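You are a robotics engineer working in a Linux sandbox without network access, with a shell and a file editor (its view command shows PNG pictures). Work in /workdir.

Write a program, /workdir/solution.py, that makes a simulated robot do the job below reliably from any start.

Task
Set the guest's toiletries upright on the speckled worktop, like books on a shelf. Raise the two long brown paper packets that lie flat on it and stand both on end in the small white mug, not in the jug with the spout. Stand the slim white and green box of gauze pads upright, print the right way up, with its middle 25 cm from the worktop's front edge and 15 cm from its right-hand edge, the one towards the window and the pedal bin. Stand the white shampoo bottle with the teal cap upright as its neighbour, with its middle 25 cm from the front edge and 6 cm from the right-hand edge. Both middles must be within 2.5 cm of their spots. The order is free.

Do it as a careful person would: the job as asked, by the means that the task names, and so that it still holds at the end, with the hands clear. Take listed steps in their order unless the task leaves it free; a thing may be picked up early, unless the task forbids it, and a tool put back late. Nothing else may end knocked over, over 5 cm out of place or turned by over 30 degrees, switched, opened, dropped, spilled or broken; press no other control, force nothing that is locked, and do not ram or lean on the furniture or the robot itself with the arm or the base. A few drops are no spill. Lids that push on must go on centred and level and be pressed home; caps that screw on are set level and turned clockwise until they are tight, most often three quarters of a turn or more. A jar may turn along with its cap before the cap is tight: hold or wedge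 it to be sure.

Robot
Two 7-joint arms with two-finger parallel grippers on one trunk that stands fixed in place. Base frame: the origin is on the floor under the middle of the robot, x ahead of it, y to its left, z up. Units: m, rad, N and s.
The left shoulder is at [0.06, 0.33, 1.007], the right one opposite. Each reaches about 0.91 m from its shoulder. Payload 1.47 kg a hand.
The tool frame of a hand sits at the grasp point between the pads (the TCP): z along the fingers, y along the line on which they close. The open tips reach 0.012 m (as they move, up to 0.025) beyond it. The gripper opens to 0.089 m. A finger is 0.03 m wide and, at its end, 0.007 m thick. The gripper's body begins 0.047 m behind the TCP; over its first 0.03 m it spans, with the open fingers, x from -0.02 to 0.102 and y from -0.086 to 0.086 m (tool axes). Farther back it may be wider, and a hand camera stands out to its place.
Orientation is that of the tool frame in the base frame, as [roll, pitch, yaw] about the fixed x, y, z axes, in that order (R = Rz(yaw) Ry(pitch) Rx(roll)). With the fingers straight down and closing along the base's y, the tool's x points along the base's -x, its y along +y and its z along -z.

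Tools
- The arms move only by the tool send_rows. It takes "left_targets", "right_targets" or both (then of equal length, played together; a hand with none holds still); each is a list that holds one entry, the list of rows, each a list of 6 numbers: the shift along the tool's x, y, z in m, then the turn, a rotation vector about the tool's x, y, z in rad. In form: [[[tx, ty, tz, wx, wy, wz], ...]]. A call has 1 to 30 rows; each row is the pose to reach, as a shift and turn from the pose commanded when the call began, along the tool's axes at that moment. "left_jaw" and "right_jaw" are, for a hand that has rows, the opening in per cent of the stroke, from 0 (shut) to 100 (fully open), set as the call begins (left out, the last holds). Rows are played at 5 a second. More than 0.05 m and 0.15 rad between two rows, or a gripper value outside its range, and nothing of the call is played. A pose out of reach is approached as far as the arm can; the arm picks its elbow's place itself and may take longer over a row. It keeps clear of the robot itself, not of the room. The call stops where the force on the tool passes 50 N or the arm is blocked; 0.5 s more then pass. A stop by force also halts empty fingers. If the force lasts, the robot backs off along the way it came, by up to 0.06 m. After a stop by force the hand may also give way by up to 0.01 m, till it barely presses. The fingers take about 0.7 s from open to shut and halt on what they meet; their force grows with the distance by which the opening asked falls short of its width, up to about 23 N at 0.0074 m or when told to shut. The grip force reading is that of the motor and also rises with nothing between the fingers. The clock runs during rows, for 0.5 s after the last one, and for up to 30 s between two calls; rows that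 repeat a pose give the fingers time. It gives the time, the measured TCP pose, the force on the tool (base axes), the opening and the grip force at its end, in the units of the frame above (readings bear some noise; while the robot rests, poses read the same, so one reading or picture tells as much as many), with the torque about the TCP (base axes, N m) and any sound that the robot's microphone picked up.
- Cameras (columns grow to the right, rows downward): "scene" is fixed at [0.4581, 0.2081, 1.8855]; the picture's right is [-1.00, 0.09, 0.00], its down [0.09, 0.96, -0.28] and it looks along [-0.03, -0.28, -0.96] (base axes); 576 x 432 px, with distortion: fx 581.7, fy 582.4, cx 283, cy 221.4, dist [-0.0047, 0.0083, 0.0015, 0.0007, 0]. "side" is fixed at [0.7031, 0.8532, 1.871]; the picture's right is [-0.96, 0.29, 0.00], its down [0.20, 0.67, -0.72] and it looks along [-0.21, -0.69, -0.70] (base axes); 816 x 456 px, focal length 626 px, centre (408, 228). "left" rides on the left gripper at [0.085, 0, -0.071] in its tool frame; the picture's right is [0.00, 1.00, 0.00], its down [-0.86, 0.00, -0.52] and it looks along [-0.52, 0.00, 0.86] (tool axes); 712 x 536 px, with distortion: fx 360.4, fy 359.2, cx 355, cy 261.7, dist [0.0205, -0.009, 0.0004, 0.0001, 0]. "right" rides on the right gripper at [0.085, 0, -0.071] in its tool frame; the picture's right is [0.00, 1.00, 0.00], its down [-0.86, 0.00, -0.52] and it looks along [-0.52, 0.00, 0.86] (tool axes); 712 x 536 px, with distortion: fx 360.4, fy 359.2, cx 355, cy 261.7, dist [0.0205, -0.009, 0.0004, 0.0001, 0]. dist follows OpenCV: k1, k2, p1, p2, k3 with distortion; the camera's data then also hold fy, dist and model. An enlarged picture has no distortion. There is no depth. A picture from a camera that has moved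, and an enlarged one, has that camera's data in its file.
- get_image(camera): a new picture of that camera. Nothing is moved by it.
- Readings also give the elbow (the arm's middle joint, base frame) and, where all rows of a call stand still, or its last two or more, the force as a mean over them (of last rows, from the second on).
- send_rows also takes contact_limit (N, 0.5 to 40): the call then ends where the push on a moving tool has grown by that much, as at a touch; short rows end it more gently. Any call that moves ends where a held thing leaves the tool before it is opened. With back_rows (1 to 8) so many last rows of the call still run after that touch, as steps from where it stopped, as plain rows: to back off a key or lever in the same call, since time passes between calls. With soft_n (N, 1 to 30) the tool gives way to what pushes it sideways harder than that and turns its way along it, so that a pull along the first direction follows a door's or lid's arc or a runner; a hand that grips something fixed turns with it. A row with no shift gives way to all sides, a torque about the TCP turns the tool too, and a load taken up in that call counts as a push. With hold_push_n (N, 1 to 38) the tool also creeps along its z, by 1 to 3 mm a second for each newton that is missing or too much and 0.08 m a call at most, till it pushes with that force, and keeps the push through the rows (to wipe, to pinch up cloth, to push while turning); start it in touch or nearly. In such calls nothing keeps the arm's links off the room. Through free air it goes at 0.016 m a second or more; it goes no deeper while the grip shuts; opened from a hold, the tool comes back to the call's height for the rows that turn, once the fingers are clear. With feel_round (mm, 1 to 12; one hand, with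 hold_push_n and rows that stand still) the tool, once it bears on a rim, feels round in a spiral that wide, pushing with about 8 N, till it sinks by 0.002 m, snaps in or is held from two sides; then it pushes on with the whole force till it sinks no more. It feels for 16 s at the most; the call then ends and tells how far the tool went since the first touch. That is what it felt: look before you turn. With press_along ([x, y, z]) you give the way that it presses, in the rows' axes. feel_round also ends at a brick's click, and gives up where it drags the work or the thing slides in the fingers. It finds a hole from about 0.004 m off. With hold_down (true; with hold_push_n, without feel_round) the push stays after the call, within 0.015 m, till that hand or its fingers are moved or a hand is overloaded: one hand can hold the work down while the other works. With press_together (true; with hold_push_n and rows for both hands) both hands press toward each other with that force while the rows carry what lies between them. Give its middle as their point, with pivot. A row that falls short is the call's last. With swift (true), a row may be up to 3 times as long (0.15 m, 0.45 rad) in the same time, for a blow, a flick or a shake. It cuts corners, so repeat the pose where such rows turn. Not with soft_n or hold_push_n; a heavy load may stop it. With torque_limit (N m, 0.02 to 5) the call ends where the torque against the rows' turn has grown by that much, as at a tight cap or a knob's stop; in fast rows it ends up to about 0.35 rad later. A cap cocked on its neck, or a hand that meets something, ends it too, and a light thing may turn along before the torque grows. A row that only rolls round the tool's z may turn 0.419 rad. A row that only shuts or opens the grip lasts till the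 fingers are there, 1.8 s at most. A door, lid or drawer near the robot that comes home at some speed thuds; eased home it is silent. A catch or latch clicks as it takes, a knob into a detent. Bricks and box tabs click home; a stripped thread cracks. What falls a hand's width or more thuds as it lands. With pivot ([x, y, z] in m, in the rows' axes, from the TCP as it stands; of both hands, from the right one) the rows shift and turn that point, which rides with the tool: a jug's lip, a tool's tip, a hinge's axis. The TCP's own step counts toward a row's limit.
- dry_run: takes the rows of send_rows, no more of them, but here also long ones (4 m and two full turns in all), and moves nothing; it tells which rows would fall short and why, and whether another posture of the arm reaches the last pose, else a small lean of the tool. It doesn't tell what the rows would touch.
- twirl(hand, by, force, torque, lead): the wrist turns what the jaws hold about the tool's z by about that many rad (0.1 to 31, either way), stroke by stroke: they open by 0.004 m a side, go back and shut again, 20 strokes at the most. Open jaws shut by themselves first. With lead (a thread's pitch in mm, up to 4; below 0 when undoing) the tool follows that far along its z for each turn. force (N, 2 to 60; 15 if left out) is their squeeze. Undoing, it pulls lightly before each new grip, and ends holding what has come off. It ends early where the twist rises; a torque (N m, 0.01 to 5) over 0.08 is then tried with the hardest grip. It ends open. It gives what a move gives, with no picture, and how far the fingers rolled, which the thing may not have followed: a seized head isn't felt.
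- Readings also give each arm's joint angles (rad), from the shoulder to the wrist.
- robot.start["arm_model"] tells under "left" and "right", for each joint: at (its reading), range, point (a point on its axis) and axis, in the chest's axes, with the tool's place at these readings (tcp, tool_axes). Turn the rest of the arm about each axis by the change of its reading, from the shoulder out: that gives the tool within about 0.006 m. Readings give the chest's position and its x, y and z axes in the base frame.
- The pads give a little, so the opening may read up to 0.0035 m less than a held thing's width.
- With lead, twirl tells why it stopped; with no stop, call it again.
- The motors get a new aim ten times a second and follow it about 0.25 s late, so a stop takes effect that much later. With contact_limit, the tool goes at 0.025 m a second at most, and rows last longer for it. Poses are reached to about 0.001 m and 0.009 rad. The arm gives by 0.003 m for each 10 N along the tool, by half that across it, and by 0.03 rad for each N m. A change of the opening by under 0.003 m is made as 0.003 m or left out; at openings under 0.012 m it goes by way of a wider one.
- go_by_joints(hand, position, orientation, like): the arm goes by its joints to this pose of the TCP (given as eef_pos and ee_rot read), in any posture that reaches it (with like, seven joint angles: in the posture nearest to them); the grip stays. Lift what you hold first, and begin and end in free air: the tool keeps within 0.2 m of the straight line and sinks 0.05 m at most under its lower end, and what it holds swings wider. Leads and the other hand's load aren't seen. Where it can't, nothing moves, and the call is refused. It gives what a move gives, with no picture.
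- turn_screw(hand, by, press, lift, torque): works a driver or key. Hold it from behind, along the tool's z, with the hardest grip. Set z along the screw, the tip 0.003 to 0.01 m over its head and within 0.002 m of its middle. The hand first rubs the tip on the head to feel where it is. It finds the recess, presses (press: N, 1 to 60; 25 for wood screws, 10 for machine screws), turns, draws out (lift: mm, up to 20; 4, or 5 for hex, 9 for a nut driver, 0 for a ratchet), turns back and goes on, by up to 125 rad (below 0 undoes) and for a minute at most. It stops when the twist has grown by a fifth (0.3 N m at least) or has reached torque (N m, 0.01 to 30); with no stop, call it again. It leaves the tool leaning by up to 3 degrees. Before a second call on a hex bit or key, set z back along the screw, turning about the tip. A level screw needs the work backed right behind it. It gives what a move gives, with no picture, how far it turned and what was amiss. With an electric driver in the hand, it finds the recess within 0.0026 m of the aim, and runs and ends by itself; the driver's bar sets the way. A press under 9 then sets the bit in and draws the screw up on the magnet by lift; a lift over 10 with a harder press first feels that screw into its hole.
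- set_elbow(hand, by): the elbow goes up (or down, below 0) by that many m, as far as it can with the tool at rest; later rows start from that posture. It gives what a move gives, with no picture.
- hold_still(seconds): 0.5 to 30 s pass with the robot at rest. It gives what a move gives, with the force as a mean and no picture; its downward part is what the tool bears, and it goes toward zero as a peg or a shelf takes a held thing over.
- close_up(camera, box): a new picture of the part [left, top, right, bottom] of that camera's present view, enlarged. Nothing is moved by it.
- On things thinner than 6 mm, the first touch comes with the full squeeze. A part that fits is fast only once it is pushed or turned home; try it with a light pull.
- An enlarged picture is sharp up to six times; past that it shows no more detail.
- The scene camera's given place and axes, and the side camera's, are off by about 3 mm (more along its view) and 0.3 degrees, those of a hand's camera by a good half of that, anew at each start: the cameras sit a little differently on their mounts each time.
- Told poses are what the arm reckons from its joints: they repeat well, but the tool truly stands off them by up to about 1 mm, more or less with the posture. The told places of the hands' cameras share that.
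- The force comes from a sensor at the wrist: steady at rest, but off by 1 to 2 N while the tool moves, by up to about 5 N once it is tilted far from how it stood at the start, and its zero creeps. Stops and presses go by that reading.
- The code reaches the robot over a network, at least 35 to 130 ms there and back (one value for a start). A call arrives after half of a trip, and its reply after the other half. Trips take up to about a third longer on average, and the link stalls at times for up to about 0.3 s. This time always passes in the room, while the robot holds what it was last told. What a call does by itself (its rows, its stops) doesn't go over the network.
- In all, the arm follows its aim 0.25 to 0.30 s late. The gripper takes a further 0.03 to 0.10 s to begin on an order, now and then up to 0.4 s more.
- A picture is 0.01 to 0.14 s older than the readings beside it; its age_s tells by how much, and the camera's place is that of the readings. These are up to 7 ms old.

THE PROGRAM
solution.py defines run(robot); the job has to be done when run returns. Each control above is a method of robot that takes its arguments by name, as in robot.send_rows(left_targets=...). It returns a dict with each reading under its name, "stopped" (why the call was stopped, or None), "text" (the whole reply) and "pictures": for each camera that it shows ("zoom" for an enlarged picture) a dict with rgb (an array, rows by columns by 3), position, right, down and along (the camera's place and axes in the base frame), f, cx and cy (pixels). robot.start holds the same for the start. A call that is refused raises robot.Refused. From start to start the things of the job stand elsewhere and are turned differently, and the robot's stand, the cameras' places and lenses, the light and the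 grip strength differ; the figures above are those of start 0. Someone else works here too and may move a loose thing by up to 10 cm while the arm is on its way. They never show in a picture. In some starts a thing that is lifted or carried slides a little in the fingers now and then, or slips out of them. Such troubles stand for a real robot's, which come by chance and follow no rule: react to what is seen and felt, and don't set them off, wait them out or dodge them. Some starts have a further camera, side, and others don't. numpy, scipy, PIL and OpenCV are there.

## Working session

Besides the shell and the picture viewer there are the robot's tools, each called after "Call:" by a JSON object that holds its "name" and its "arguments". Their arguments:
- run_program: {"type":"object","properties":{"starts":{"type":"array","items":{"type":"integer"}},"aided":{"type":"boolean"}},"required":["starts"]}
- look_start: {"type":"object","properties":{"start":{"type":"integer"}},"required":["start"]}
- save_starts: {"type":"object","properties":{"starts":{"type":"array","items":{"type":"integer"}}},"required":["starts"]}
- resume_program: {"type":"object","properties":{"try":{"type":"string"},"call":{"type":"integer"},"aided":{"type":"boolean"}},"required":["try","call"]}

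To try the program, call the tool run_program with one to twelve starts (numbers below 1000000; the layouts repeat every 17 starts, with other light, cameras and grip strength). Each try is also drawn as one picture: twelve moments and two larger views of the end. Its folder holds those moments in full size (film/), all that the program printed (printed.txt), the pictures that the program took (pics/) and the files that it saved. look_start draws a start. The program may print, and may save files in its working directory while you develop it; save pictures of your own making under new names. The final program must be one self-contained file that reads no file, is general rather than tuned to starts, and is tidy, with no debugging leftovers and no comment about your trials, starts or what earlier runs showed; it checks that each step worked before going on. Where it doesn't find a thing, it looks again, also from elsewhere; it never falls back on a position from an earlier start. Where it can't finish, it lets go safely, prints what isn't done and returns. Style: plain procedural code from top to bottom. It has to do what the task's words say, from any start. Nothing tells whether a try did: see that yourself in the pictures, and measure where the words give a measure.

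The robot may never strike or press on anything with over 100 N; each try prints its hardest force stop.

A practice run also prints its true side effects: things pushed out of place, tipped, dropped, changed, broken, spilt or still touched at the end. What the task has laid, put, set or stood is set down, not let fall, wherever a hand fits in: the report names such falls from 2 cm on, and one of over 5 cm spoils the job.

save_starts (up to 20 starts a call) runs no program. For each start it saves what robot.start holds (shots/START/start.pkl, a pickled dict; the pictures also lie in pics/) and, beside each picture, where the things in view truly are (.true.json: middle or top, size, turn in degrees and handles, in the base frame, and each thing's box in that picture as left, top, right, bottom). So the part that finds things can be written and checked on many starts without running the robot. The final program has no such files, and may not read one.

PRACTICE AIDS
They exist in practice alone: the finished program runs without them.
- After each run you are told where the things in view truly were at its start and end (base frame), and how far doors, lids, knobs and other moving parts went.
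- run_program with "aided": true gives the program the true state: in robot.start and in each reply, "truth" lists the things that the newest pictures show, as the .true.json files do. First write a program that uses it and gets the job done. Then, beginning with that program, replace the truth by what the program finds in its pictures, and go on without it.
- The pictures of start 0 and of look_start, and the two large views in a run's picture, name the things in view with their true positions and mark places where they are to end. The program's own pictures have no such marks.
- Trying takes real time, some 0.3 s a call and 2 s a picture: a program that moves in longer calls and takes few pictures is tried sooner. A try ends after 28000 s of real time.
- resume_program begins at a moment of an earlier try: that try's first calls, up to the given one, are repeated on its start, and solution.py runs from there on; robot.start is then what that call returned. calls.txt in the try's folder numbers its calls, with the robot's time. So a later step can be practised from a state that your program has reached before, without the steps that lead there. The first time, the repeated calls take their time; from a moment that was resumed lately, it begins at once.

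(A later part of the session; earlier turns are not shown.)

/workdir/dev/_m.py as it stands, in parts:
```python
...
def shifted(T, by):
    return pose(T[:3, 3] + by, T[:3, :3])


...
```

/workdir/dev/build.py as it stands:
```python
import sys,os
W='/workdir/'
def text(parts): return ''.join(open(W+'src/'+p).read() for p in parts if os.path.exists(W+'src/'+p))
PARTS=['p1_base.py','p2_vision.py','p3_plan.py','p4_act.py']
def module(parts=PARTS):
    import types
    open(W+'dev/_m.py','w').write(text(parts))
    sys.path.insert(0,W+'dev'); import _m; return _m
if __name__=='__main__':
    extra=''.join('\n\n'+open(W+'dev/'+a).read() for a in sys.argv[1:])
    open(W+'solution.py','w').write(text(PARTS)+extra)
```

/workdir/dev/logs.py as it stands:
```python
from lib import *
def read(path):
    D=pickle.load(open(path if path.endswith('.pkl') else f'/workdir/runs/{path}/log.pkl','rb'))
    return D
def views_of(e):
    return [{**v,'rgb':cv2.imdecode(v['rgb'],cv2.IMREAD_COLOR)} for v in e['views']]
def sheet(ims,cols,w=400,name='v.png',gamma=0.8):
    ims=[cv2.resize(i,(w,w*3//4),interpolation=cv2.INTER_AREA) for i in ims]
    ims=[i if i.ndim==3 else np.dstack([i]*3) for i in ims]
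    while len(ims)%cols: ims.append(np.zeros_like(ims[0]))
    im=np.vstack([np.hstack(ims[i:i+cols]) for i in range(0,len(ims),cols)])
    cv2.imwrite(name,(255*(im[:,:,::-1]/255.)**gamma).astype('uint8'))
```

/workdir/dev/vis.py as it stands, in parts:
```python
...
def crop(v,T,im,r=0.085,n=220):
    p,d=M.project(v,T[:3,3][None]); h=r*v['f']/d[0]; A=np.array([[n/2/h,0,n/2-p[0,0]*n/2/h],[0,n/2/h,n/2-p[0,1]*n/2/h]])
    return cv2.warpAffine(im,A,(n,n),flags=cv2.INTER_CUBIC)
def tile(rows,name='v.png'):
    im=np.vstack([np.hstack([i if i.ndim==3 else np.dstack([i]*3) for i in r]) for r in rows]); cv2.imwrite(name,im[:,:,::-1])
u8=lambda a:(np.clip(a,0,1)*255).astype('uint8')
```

```bash
cd /workdir; for s in 34 46; do cut -c1-190 runs/012_start$s/notes.txt | grep -v "joints off"; echo; done; grep -h -A3 "set_down" runs/012_start{35,37,40,45}/notes.txt | cut -c1-150 | grep -v "^--" | grep -B1 -A2 "H:packet"
```

```text
   S4 0 call 11 
PLAN call 11 box:right az0/0->0/0 spare=False 0s
   w 1 call 16 
   w 2 call 19 
   w 3 call 23 
 take True 0.0256 10.9 call 24
   w 4 call 27 H:box err4 (0.63,52)
   w 5 call 30 H:box err4 (0.56,53)
  stop 32 send_rows stopped in row 9 (right hand): the force on the tool changed by as much as  | [[0.5848, -0.1393, 0.851]]
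 set_down True dz 0.0039 F [0.0, -0.2, 0.1] open 0.0256 call 32
   w 6 call 34 H:box err4 (0.53,52)
 stands_well True bottom 0.0038 off [0.004 0.009]
   S4 7 call 49 
PLAN call 49 bottle:right az96/-45->0/-45 spare=False 0s
   w 8 call 54 
   w 9 call 57 
   w 10 call 61 
 take True 0.0452 27.9 call 62
   w 11 call 65 H:bottle err2 (0.68,57)
   w 12 call 69 H:bottle err6 (0.69,57)
  stop 71 send_rows stopped in row 8 (right hand): the force on the tool changed by as much as  | [[0.5731, -0.2303, 0.9064]]
 set_down True dz 0.0052 F [0.0, -0.9, -3.5] open 0.0432 call 71
   w 13 call 73 H:bottle err5 (0.67,57)
 stands_well True bottom 0.0053 off [0.006 0.01 ]
   S4 14 call 87 
PLAN call 87 packet 1:left az-16/35->-15/-49 spare=False 0s
   w 15 call 93 
   w 16 call 96 
   w 17 call 100 
 take True 0.0384 11.0 call 101
   w 18 call 104 H:packet 1 err3 (0.79,61)
   w 19 call 108 H:packet 1 err6 (0.71,56) | mug (0.44,53)
   w 20 call 111 H:packet 1 err9 (0.72,54)
  stop 113 send_rows stopped in row 25 (left hand): the force on the tool changed by as much as  | [[0.6795, 0.0233, 0.9149]]
 set_down True dz 0.0031 F [-0.1, -0.2, 0.4] open 0.0384 call 113
   w 21 call 115 H:packet 1 err5 (0.65,39)
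 stands_well True bottom 0.0040 off [0.004 0.084]
   S4 22 call 131 packet 1 err8 lean33in (0.80,145)
PLAN none
   S4 23 call 143 packet 1 lean33in (0.82,146)
   S8 24 call 158 packet 1 lean31in (0.83,293)
PLAN none
   S4 25 call 170 packet 1 lean32in (0.82,146)
   S8 26 call 186 packet 1 lean32in (0.84,293)
PLAN none

   S4 0 call 12 
PLAN call 12 box:right az0/20->60/20 spare=False 0s
   w 1 call 17 
   w 2 call 20 
   w 3 call 24 
 take True 0.0255 11.0 call 25
   w 4 call 28 H:box MOVED30 err5 (0.60,53)
   w 5 call 31 H:box err8 (0.59,54)
  stop 33 send_rows stopped in row 9 (right hand): the force on the tool changed by as much as  | [[0.597, -0.0965, 0.8816]]
 set_down True dz 0.0039 F [0.4, 0.3, 0.7] open 0.0255 call 33
   w 6 call 35 H:box err7 (0.57,55)
 stands_well True bottom 0.0036 off [0.004 0.014]
   S4 7 call 49 box err7 (0.48,147)
PLAN call 49 bottle:right az90/60->-0/60 spare=False 0s
   w 8 call 54 box err7 (0.44,66) | packet 2 (0.61,57)
   w 9 call 57 box err7 (0.45,80) | packet 2 (0.66,38)
   w 10 call 61 box err7 (0.41,52)
 take False 0.084 0.0 call 61
   S4 11 call 77 
PLAN call 77 packet 1:left az-1/25->-30/-59 spare=False 0s
   w 12 call 84 
   w 13 call 87 jug err6 (0.53,66)
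   w 14 call 91 packet 2 (0.68,30) | jug err6 (0.50,51)
 take True 0.0385 10.8 call 92
   w 15 call 95 H:packet 1 err4 (0.78,59) | jug err6 (0.48,59)
   w 16 call 99 H:packet 1 err4 (0.76,54) | packet 2 (0.65,18) | jug err6 (0.53,73)
  stop 101 send_rows stopped in row 26 (left hand): the force on the tool changed by as much as  | [[0.7037, 0.0752, 0.91]]
 set_down True dz -0.0027 F [0.1, -0.7, 1.2] open 0.0385 call 101
   w 17 call 103 H:packet 1 err2 (0.70,33) | packet 2 (0.63,18) | jug err6 (0.55,65)
 stands_well True bottom 0.0071 off [0.004 0.124]
   S4 18 call 118 box err7 (0.47,148) | packet 1 lean30in (0.78,124)
PLAN call 118 bottle:right az89/60->-0/60 spare=False 0s
   w 19 call 123 box err7 (0.43,66) | packet 2 (0.61,56)
   w 20 call 126 packet 2 (0.67,37)
   w 21 call 130 
 take True 0.0433 27.8 call 131
   w 22 call 134 H:bottle err1 (0.58,84)
   w 23 call 137 H:bottle err7 (0.61,78) | packet 2 (0.68,37)
  stop 139 send_rows stopped in row 10 (right hand): the force on the tool changed by as much as | [[0.5677, -0.1819, 0.9008]]
 set_down True dz -0.0020 F [-0.3, 0.4, -2.2] open 0.0433 call 139
   w 24 call 141 box err6 (0.48,64) | H:bottle err6 (0.60,77)
 stands_well True bottom -0.0030 off [0.003 0.023]
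   S4 25 call 156 box err7 (0.46,121) | packet 1 err6 lean29in (0.78,136)
PLAN none
   S4 26 call 168 box err7 (0.46,121) | packet 1 err6 lean31in (0.78,136)
   S8 27 call 184 packet 1 lean31in (0.81,279)
PLAN none
   S4 28 call 196 box err7 (0.47,121) | packet 1 lean31in (0.77,136)
   S8 29 call 212 packet 1 err6 lean31in (0.80,279)
PLAN none

 set_down True dz 0.0026 F [0.2, -0.3, 0.4] open 0.0383 call 101
   w 17 call 103 H:packet 1 err1 (0.70,44)
 stands_well True bottom 0.0050 off [0.005 0.04 ]
  joints off left [-1.048 -0.342 -0.074  2.021  0.96   2.186 -2.   ] [-0.983, -0.347, -0.127, 2.026, 0.953, 2.168, -1.986]
--
 set_down True dz 0.0035 F [-1.8, 0.8, 2.3] open 0.0389 call 108
   w 20 call 110 H:packet 1 err1 (0.50,32) | mug err6 (0.45,46)
 stands_well True bottom 0.0082 off [0.002 0.018]
  joints off left [-1.048 -0.117 -0.034  1.809  0.991  2.151 -1.99 ] [-0.976, -0.113, -0.103, 1.808, 0.988, 2.147, -1.986]
 set_down True dz -0.0019 F [-1.4, 0.8, 2.9] open 0.0383 call 147
   w 27 call 149 H:packet 2 err3 (0.65,29)
 stands_well True bottom 0.0041 off [0.002 0.023]
  joints off left [-1.048 -0.117 -0.034  1.809  0.991  2.151 -1.99 ] [-0.984, -0.113, -0.093, 1.806, 0.988, 2.149, -1.99]
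--
 set_down True dz 0.0041 F [-0.3, 0.0, 0.6] open 0.038 call 110
   w 20 call 112 H:packet 1 err5 (0.72,39)
 stands_well True bottom 0.0113 off [0.005 0.011]
  joints off right [ 0.308 -0.104  0.246  1.922 -0.353  0.707 -1.055] [0.229, -0.106, 0.321, 1.922, -0.339, 0.705, -1.065]
 set_down True dz -0.0011 F [-0.2, -0.3, 0.4] open 0.0384 call 33
   w 6 call 35 box MOVED18 err19 (0.43,17) | H:packet 1 err2 (0.41,13) | mug (0.43,55)
 stands_well True bottom 0.0053 off [0.001 0.006]
  joints off left [-1.047 -0.354 -0.076  2.032  0.959  2.187 -1.999] [-0.981, -0.356, -0.127, 2.033, 0.949, 2.169, -1.988]
 set_down True dz 0.0030 F [-1.2, -0.1, 1.1] open 0.0384 call 75
   w 13 call 77 H:packet 2 err6 (0.70,38)
 stands_well True bottom 0.0107 off [0.007 0.043]
  joints off left [-1.047 -0.354 -0.076  2.032  0.959  2.187 -1.999] [-0.981, -0.358, -0.126, 2.033, 0.949, 2.168, -1.984]
```

```bash
cd /workdir; cat dev/x1.py; sed -n 112,122p runs/012_start34/calls.txt; ls runs/012_start34 runs/012_start34/film | head -40
```

```text
def run(robot):
    S={"robot": robot, "now": robot.start}
    hand='right'; out_lines=[]
    def truth():
        out=robot.get_image(camera='scene'); D={}
        for t in out['truth']:
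            if t['centre'][2]>0.7 if 'centre' in t else False: D[t['name']]=t
        m=D['mug']; axis=np.array(m['centre'])-0.019*heading(np.radians(m['yaw']))
        t=D['comb packet']; c=np.array(t['centre']); az=(t['yaw']+90-15+90)%180-90+15
        d=heading(np.radians(float(az))); lean=abs(90-t['tilt'])*np.sign((c-axis)@d)
        R=turn(np.radians(az-90)*Z)@turn(-np.radians(lean)*X)
        return pose(c,R),axis,lean,az
    T,axis,lean,az=truth(); on=np.linalg.inv(T)@tool_of(S,hand); print(on[:3,3].round(4))
    on[0,3]=0
    variants=[(-0.02,-4,0),(-0.02,-5,0.001),(-0.016,-8,0.001),(0.021,4,0.001),(0.019,6,0.001),(-0.018,-7,0)]
    res={v:[] for v in variants}; dice=np.random.default_rng(1)
    for k in range(42):
        v=variants[k%len(variants)]
        F=turn(np.radians(15-90)*Z); L=F@turn(-np.radians(v[1])*X)
        floor=np.r_[axis[:2]+dice.normal(size=2)*0.001,0.777]
        place=pose(floor+v[0]*F[:,1]+0.095*L[:,2],L)@on
        send(S,hand,through([tool_of(S,hand),shifted(tool_of(S,hand),0.006*Z),shifted(place,0.015*Z)],0.01))
        lower(S,hand,shifted(place,-0.008*Z)); dz=tool_of(S,hand)[2,3]-place[2,3]; F0=S['now'][hand+'_wrist_force']
        if v[2]: send(S,hand,line(tool_of(S,hand),shifted(tool_of(S,hand),v[2]*Z)))
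        set_jaws(S,hand,0.065)
        T,axis,lean,az=truth(); res[v].append((int(lean),round(dz*1000,1)))
        if abs(lean)>40 or T[2,3]<0.84: break
        g=T@on
        send(S,hand,through([tool_of(S,hand),shifted(g,-0.02*g[:3,2]),shifted(g,0.002*g[:3,2])],0.01))
        set_jaws(S,hand,0.0337)
        if S['now'][hand+'_opening']<0.0355: print('missed'); break
    for v in variants: print(v,[(a,float(b)) for a,b in res[v]])
112 186.5 s send_rows
113 192.6 s send_rows
114 192.7 s close_up
115 192.9 s close_up
116 194.3 s send_rows
117 196.2 s send_rows
118 199.1 s send_rows
119 201.0 s send_rows
120 203.6 s go_by_joints
121 206.2 s go_by_joints
122 206.3 s close_up
runs/012_start34:
calls.txt
film
film.png
log.pkl
notes.txt
pics
printed.txt
solution.py

runs/012_start34/film:
00_0s.png
01_28s.png
02_48s.png
03_67s.png
04_94s.png
05_118s.png
06_143s.png
07_172s.png
08_204s.png
09_243s.png
10_289s.png
11_335s.png
```

```bash
cd /workdir/dev; cat > v12.py <<'E'
from vis import *
# crops round a thing for chosen looks: run:index,...
rows=[];row=[]
name=sys.argv[1]
for a in sys.argv[2:]:
    r,idx=a.split(':'); L=read(r)['log']
    for i in map(int,idx.split(',')):
        e=L[i]; T=e['after'][name]; T=M.shifted(T,0.05*M.Z) if name=='mug' else T
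        for v in views_of(e): row.append(u8((crop(v,T,v['rgb'],0.13,300)/255.)**0.75))
n=6
while len(row)%n: row.append(np.zeros_like(row[0]))
tile([row[i:i+n] for i in range(0,len(row),n)])
E
python v12.py mug 012_start34:21,22 012_start46:17,18 012_start40:20,21
```

```text
(no output)
```

View /workdir/dev/v.png

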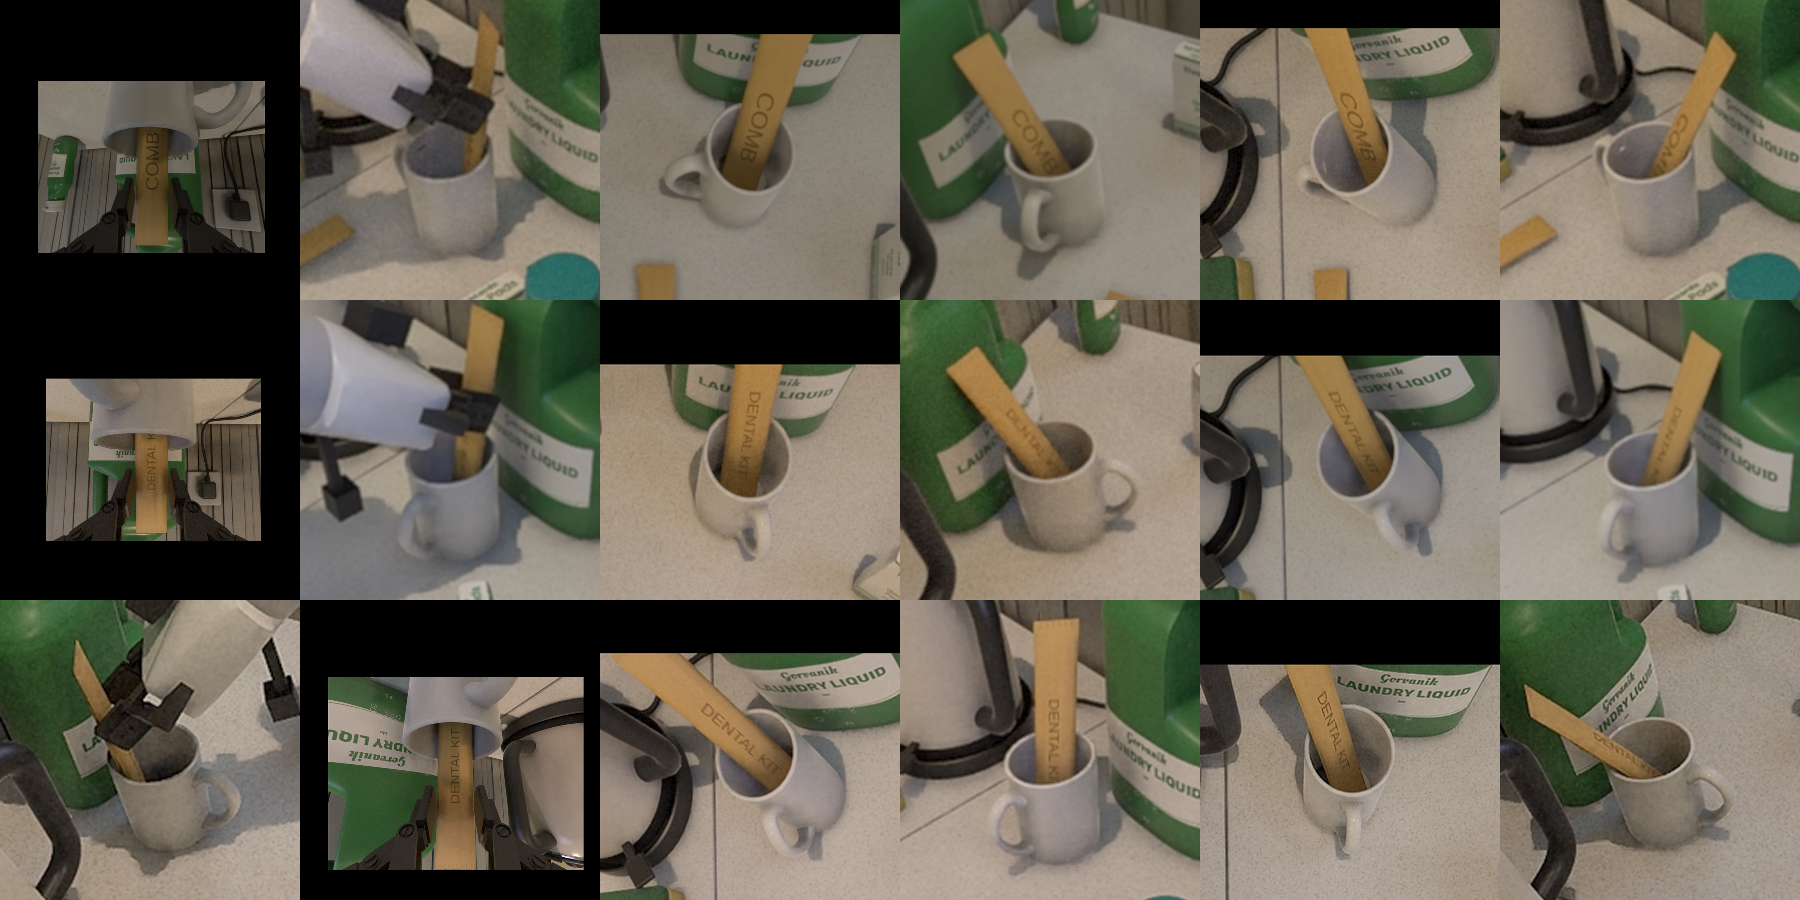

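```bash
cd /workdir; wc -l src/*.py dev/*.py; cat src/p1_base.py
```

```text
   308 src/p1_base.py
   430 src/p2_vision.py
   331 src/p3_plan.py
   226 src/p4_act.py
  1295 dev/_m.py
    34 dev/base_explore.py
    11 dev/build.py
    18 dev/c1.py
    99 dev/hook.py
    43 dev/lib.py
    12 dev/logs.py
    13 dev/mont.py
    20 dev/oracle.py
     9 dev/summ.py
    25 dev/t1.py
    12 dev/t2.py
    35 dev/t3.py
    12 dev/t4.py
    43 dev/t5.py
    15 dev/t6.py
    14 dev/t7.py
    28 dev/t8.py
    23 dev/t9.py
     6 dev/v1.py
    16 dev/v10.py
    44 dev/v11.py
    44 dev/v11b.py
    44 dev/v11c.py
    12 dev/v12.py
     7 dev/v2.py
    14 dev/v3.py
    12 dev/v4.py
     8 dev/v5.py
    24 dev/v6.py
    20 dev/v7.py
     8 dev/v8.py
    28 dev/v9.py
    45 dev/vis.py
    22 dev/world.py
    32 dev/x1.py
  3442 total
"""Stand two packets in the mug, and the gauze box and the shampoo bottle on their spots.

The program looks the worktop over with the hand cameras, plans one move with a model of the arms
and the room, carries it out with further looks on the way, and repeats until all is in place.

Poses are 4 x 4 matrices in the base frame. A thing's frame sits at its middle, with x across its
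wide side (or towards its handle), y across its thin side and z along its height. The worktop's
frame sits on its front right corner, with x towards the wall and y to the left.
"""
import itertools

import cv2
import numpy as np
from scipy.spatial.distance import cdist
from scipy.spatial.transform import Rotation

X, Y, Z = np.eye(3)
HANDS = ("left", "right")
PACKETS = ("packet 1", "packet 2")
TO_DO = ("box", "bottle") + PACKETS
THINGS = TO_DO + ("mug", "jug")
STROKE = 0.0888
CAMERA_PLACE = np.array([0.085, 0, -0.071])

WORKTOP_HEIGHT, WORKTOP_WIDTH, WORKTOP_DEPTH = 0.77, 0.46, 0.546
SPOTS = {"box": (0.25, 0.15), "bottle": (0.25, 0.06)}
SIZE = {"packet": (0.039, 0.011, 0.1925), "box": (0.072, 0.026, 0.105), "bottle": (0.076, 0.044, 0.205),
        "mug": (0.078, 0.078, 0.095), "jug": (0.12, 0.12, 0.145)}
MUG_BORE, MUG_FLOOR = 0.035, 0.007

# Solids are given as x from, x to, y from, y to, z from, z to and the radius of the upright edges.
SOLIDS = {
    "packet": [(-0.0195, 0.0195, -0.006, 0.006, -0.097, 0.097, 0)],
    "box": [(-0.036, 0.036, -0.014, 0.014, -0.053, 0.053, 0)],
    "bottle": [(-0.038, 0.038, -0.022, 0.022, -0.103, 0.045, 0.018), (-0.032, 0.032, -0.021, 0.021, 0.04, 0.06, 0.02),
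               (-0.022, 0.022, -0.025, 0.025, 0.06, 0.103, 0.02)],
    "mug": [(-0.039, 0.039, -0.039, 0.039, -0.048, 0.048, 0.039), (0.03, 0.078, -0.008, 0.008, -0.03, 0.04, 0)],
    "jug": [(-0.066, 0.06, -0.06, 0.06, -0.073, 0.073, 0.06), (0.05, 0.098, -0.008, 0.008, -0.05, 0.06, 0)],
}
FURNITURE = [(0, 0.55, 0, 1.0, -0.8, 0, 0)]
KEEP_OUT = [
    (0.42, 0.6, 0, 0.5, 0, 0.3, 0),           # back strip of the worktop, where other bottles are kept
    (0.26, 0.6, 0.46, 1.0, 0, 0.25, 0.06),    # kettle corner of the next unit
    (0.34, 0.41, 0.425, 0.5, 0, 0.25, 0.02),  # kettle handle
    (0.16, 0.3, 0.47, 0.7, 0, 0.04, 0),       # sponge
    (0.34, 0.6, 0.04, 0.9, 0.565, 1.2, 0),    # shelf
    (0.54, 1.0, -1, 2, -1, 2, 0),             # back wall
    (-2, 1, -1, -0.39, -1, 2, 0),             # window wall
    (-0.33, 0.38, -1, -0.35, 0.29, 0.35, 0),  # window sill
    (-1.5, -0.54, -1, -0.04, -1, 2, 0),       # tall cupboard
]
STAND = [(-0.17, 0.17, -0.45, 0.45, 0.6, 0.75, 0), (-0.15, -0.07, -0.04, 0.04, 0.7, 2.0, 0.04),
         (-0.2, 0.02, -0.1, 0.1, 1.5, 2.0, 0.05)]

# Spheres round the right arm when it points straight up: link, centre from the shoulder, radius.
ARM_SPHERES = [
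    (0, 0, 0, -0.2, 0.05), (0, 0, 0, -0.1, 0.05), (0, 0, 0, 0, 0.06),
    (1, 0, 0.075, 0, 0.06), (1, 0, 0.075, 0.06, 0.055), (1, 0, 0.03, 0.12, 0.06), (1, 0, 0, 0.18, 0.055),
    (2, 0.02, 0.01, 0.25, 0.06), (2, 0.052, 0.04, 0.293, 0.06), (2, 0.052, -0.02, 0.293, 0.06),
    (3, 0.052, -0.085, 0.293, 0.06), (3, 0.015, -0.08, 0.33, 0.056), (3, -0.025, -0.07, 0.37, 0.056),
    (3, -0.025, -0.03, 0.42, 0.056), (3, -0.025, 0, 0.46, 0.05), (4, -0.025, 0, 0.515, 0.048),
    (4, -0.025, -0.045, 0.555, 0.04), (4, -0.025, -0.07, 0.595, 0.038), (4, -0.025, -0.062, 0.635, 0.044),
    (5, -0.025, -0.015, 0.635, 0.046), (5, -0.025, 0.03, 0.635, 0.048), (5, -0.062, 0.01, 0.655, 0.05),
    (5, -0.101, 0, 0.625, 0.044), (5, -0.101, 0, 0.67, 0.044), (5, -0.101, 0, 0.715, 0.046),
]


# ---------------------------------------------------------------- geometry

def kind_of(name):
    return name.split()[0]


def unit(v):
    return v / np.maximum(np.linalg.norm(v, axis=-1, keepdims=True), 1e-9)


def heading(angle):
    return np.stack([np.cos(angle), np.sin(angle), np.zeros_like(angle, float)], -1)


def turn(vector):
    return Rotation.from_rotvec(vector).as_matrix()


def axes(z, x):
    """Rotation with the given z axis, and its x axis as near to x as can be."""
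    z = unit(np.asarray(z, float))
    x = unit(x - z * np.sum(x * z, -1, keepdims=True))
    return np.stack([x, np.cross(z, x), np.broadcast_to(z, x.shape)], -1)


def pose(place, rotation=np.eye(3)):
    place, rotation = np.asarray(place, float), np.asarray(rotation)
    T = np.zeros(np.broadcast_shapes(place.shape[:-1], rotation.shape[:-2]) + (4, 4))
    T[..., :3, :3], T[..., :3, 3], T[..., 3, 3] = rotation, place, 1
    return T


def shifted(T, by):
    return pose(T[:3, 3] + by, T[:3, :3])


def at_height(T, z):
    return shifted(T, (z - T[2, 3]) * Z)


def apply(T, points):
    """Points (n x 3) under one pose or many."""
    return np.asarray(points) @ np.swapaxes(T[..., :3, :3], -1, -2) + T[..., None, :3, 3]


def local(T, points):
    return (points - T[:3, 3]) @ T[:3, :3]


def apart(A, B):
    """Distance and angle between two poses."""
    return np.linalg.norm(A[:3, 3] - B[:3, 3]), Rotation.from_matrix(A[:3, :3].T @ B[:3, :3]).magnitude()


def grid(*ranges):
    return np.stack(np.meshgrid(*ranges, indexing="ij"), -1).reshape(-1, len(ranges)).astype(float)


def line(A, B, step=0.025, long_way=False):
    """Poses in even steps from just after A up to B."""
    spin = Rotation.from_matrix(A[:3, :3].T @ B[:3, :3]).as_rotvec()
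    if long_way:
        spin = spin - 2 * np.pi * unit(spin)
    shift = B[:3, 3] - A[:3, 3]
    count = int(max(np.linalg.norm(shift) / step, np.linalg.norm(spin) / 0.1)) + 1
    share = np.arange(1, count + 1)[:, None] / count
    return pose(A[:3, 3] + share * shift, A[:3, :3] @ turn(share * spin))


def through(corners, step=0.025):
    return np.concatenate([line(A, B, step) for A, B in zip(corners, corners[1:])])


def gaps(points, radii, solids):
    """Distance from each sphere to the nearest of the solids, a list of (frame, solid)."""
    frames, sizes = np.array([frame for frame, _ in solids]), np.array([solid for _, solid in solids])
    low, high, rounding = sizes[:, None, 0:6:2], sizes[:, None, 1:6:2], sizes[:, None, 6]
    inside = (points.reshape(-1, 3) - frames[:, None, :3, 3]) @ frames[:, :3, :3]
    out = np.abs(inside - (low + high) / 2) - (high - low) / 2
    a, b, c = out[..., 0] + rounding, out[..., 1] + rounding, out[..., 2]
    side = np.sqrt(np.maximum(a, 0) ** 2 + np.maximum(b, 0) ** 2) + np.minimum(np.maximum(a, b), 0) - rounding
    whole = np.sqrt(np.maximum(side, 0) ** 2 + np.maximum(c, 0) ** 2) + np.minimum(np.maximum(side, c), 0)
    return whole.min(0).reshape(points.shape[:-1]) - radii


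def gap_along(poses, spheres, solids):
    """Least distance to the solids of spheres (n x 4) that ride on the poses."""
    return gaps(apply(poses, spheres[:, :3]), spheres[:, 3], solids).min()


def half_height(name, T):
    """How far a thing reaches below its middle."""
    return np.abs(T[2, :3]) @ SIZE[kind_of(name)] / 2


def mug_floor(mug):
    return mug[:3, 3] + (MUG_FLOOR - SIZE["mug"][2] / 2) * Z


def thing_spheres(name):
    """Spheres that fill a thing."""
    wide, thin, tall = SIZE[kind_of(name)]
    radius = thin / 2
    across, along = wide / 2 - radius, tall / 2 - min(radius, 0.02)
    centres = grid(np.linspace(-across, across, 3), [0], np.linspace(-along, along, int(tall / 0.018)))
    return np.c_[centres, np.full(len(centres), radius)]


# ---------------------------------------------------------------- model of the robot

def tip_reach(opening):
    """How far the finger tips stand beyond the TCP; they swing forward as they shut."""
    return np.sqrt(0.055 ** 2 - (opening / 2 - 0.009) ** 2) - 0.03


def finger_spheres(opening):
    tip = tip_reach(opening)
    return np.array([(x, side * (opening / 2 + out), tip - back, out) for side in (-1, 1) for x in (-0.01, 0, 0.01)
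                     for back, out in ((0.004, 0.005), (0.014, 0.006), (0.025, 0.0075), (0.036, 0.008))])


def palm_spheres(opening):
    """The gripper without its fingers: links, body, camera and the box on its back."""
    tip, half = tip_reach(opening), opening / 2
    spheres = [(x, side * (half + out), tip - back, 0.011) for side in (-1, 1) for x in (-0.006, 0.006)
               for out, back in ((0.014, 0.045), (0.023, 0.062), (0.032, 0.08))]
    spheres += [(x, y, -0.062, 0.019) for x in (-0.005, 0.016) for y in (-0.037, -0.012, 0.012, 0.037)]
    spheres += [(x, y, z, radius) for x, z, radius in ((0.003, -0.085, 0.033), (0, -0.12, 0.039))
                for y in (-0.024, 0, 0.024)]
    spheres += [(-0.043, y, z, 0.018) for y in (-0.009, 0.009) for z in (-0.09, -0.11)]
    spheres += [(0.092, 0, -0.083, 0.021), (0.068, 0, -0.1, 0.012), (0.048, 0, -0.113, 0.012), (0, 0, -0.168, 0.054)]
    return np.array(spheres)


def hand_spheres(opening):
    return np.vstack([finger_spheres(opening), palm_spheres(opening)])


def make_arm(start, hand):
    model = start["arm_model"][hand]
    chest = pose(start["chest position"], np.array(start["chest axes"]).T)
    points, along = apply(chest, model["point"]), unit(np.array(model["axis"]) @ chest[:3, :3].T)
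    twist = np.zeros((7, 4, 4))
    twist[:, :3, :3] = np.cross(np.eye(3), along[:, None])
    twist[:, :3, 3] = np.cross(points, along)
    limits = np.array(model["range"]) + (0.15, -0.15)
    limits[3], limits[5] = (0.5, 2.7), (-0.9, 2.5)
    arm = {"at": np.array(model["at"]), "twist": twist, "twist2": twist @ twist, "points": points, "along": along,
           "limits": limits, "tool": chest @ pose(model["tcp"], axes(model["tool_axes"][2], model["tool_axes"][0]))}
    table = np.array(ARM_SPHERES) * (1, 1, -1 if hand == "left" else 1, 1, 1)
    arm["link"], arm["radii"] = table[:, 0].astype(int), table[:, 4]
    upright = np.linalg.inv(links(arm, np.zeros(7)))[arm["link"]]
    arm["centres"] = np.einsum("nij,nj->ni", upright, np.c_[table[:, 1:4] + points[0], np.ones(len(table))])
    return arm


def links(arm, joints):
    """How each link has moved from where the arm's model shows it."""
    angle = (joints - arm["at"])[..., None, None]
    moves = np.eye(4) + np.sin(angle) * arm["twist"] + (1 - np.cos(angle)) * arm["twist2"]
    for i in range(1, 7):
        moves[..., i, :, :] = moves[..., i - 1, :, :] @ moves[..., i, :, :]
    return moves


def tool_at(arm, joints):
    return links(arm, joints)[..., 6, :, :] @ arm["tool"]


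def arm_centres(arm, joints):
    return np.einsum("...nij,nj->...ni", links(arm, joints)[..., arm["link"], :3, :], arm["centres"])


def step_towards(arm, joints, goal):
    """The least joint motion towards a tool pose, as the arm itself would choose it, and the miss before it."""
    moves = links(arm, joints)
    tool = moves[6] @ arm["tool"]
    along = np.einsum("nij,nj->ni", moves[:, :3, :3], arm["along"])
    points = np.einsum("nij,nj->ni", moves[:, :3, :3], arm["points"]) + moves[:, :3, 3]
    jacobian = np.vstack([np.cross(along, tool[:3, 3] - points).T, along.T])
    miss = np.r_[goal[:3, 3] - tool[:3, 3], cv2.Rodrigues(goal[:3, :3] @ tool[:3, :3].T)[0].ravel()]
    step = jacobian.T @ np.linalg.solve(jacobian @ jacobian.T + 1e-5 * np.eye(6), miss)
    return step, np.linalg.norm(miss)


def follow(arm, joints, path):
    """The joint angles along a path, or None if the arm cannot follow it smoothly."""
    trail = []
    for goal in path:
        before = joints
        for _ in range(2):
            step, miss = step_towards(arm, joints, goal)
            joints = joints + step
        if miss > 0.03 or np.abs(joints - before).max() > 0.3 or not within_limits(arm, joints, before):
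            return None
        trail.append(joints)
    return np.array(trail)


def within_limits(arm, joints, before=None):
    """Whether the joints are within their limits, or at least on their way back from before."""
    low, high = arm["limits"].T
    if before is not None:
        low, high = np.minimum(low, before - 0.01), np.maximum(high, before + 0.01)
    return bool(np.all((joints >= low) & (joints <= high)))


def postures(arm, goal):
    """Joint angles that reach a tool pose, with the elbow upright and swung to either side."""
    wrist = goal[:3, 3] - 0.25 * goal[:3, 2] - arm["points"][0]
    facing = np.arctan2(wrist[1], wrist[0]) * np.sign(arm["along"][0, 2])
    found = []
    for swing in (0, -0.7, 0.7, -1.3, 1.3):
        joints = np.array([facing - swing, 0.1, swing, 1.8, 0, 1.0, 0])
        roll = tool_at(arm, joints)[:3, :3].T @ goal[:3, 0]
        joints[6] = np.arctan2(roll[1], roll[0]) * np.sign(arm["along"][6] @ arm["tool"][:3, 2])
        for _ in range(25):
            step, miss = step_towards(arm, joints, goal)
            joints = joints + step * min(1, 0.4 / (np.abs(step).max() + 1e-9))
            if miss < 1e-4:
                break
        joints[6] = (joints[6] + np.pi) % (2 * np.pi) - np.pi
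        if miss < 1e-3 and within_limits(arm, joints) and all(np.abs(joints - q).max() > 0.25 for q in found):
            found.append(joints)
    return found


def robot_spheres(S, hand):
    """Spheres round an arm and its hand as they stand now."""
    arm, palm = S["arm"][hand], hand_spheres(S["now"][hand + "_opening"])
    return np.vstack([np.c_[arm_centres(arm, joints_of(S, hand)), arm["radii"]],
                      np.c_[apply(tool_of(S, hand), palm[:, :3]), palm[:, 3]]])


def joints_of(S, hand):
    return np.array(S["now"][hand + "_joint angles"])


def tool_of(S, hand):
    return pose(S["now"][hand + "_eef_pos"], Rotation.from_euler("xyz", S["now"][hand + "_ee_rot"]).as_matrix())
```

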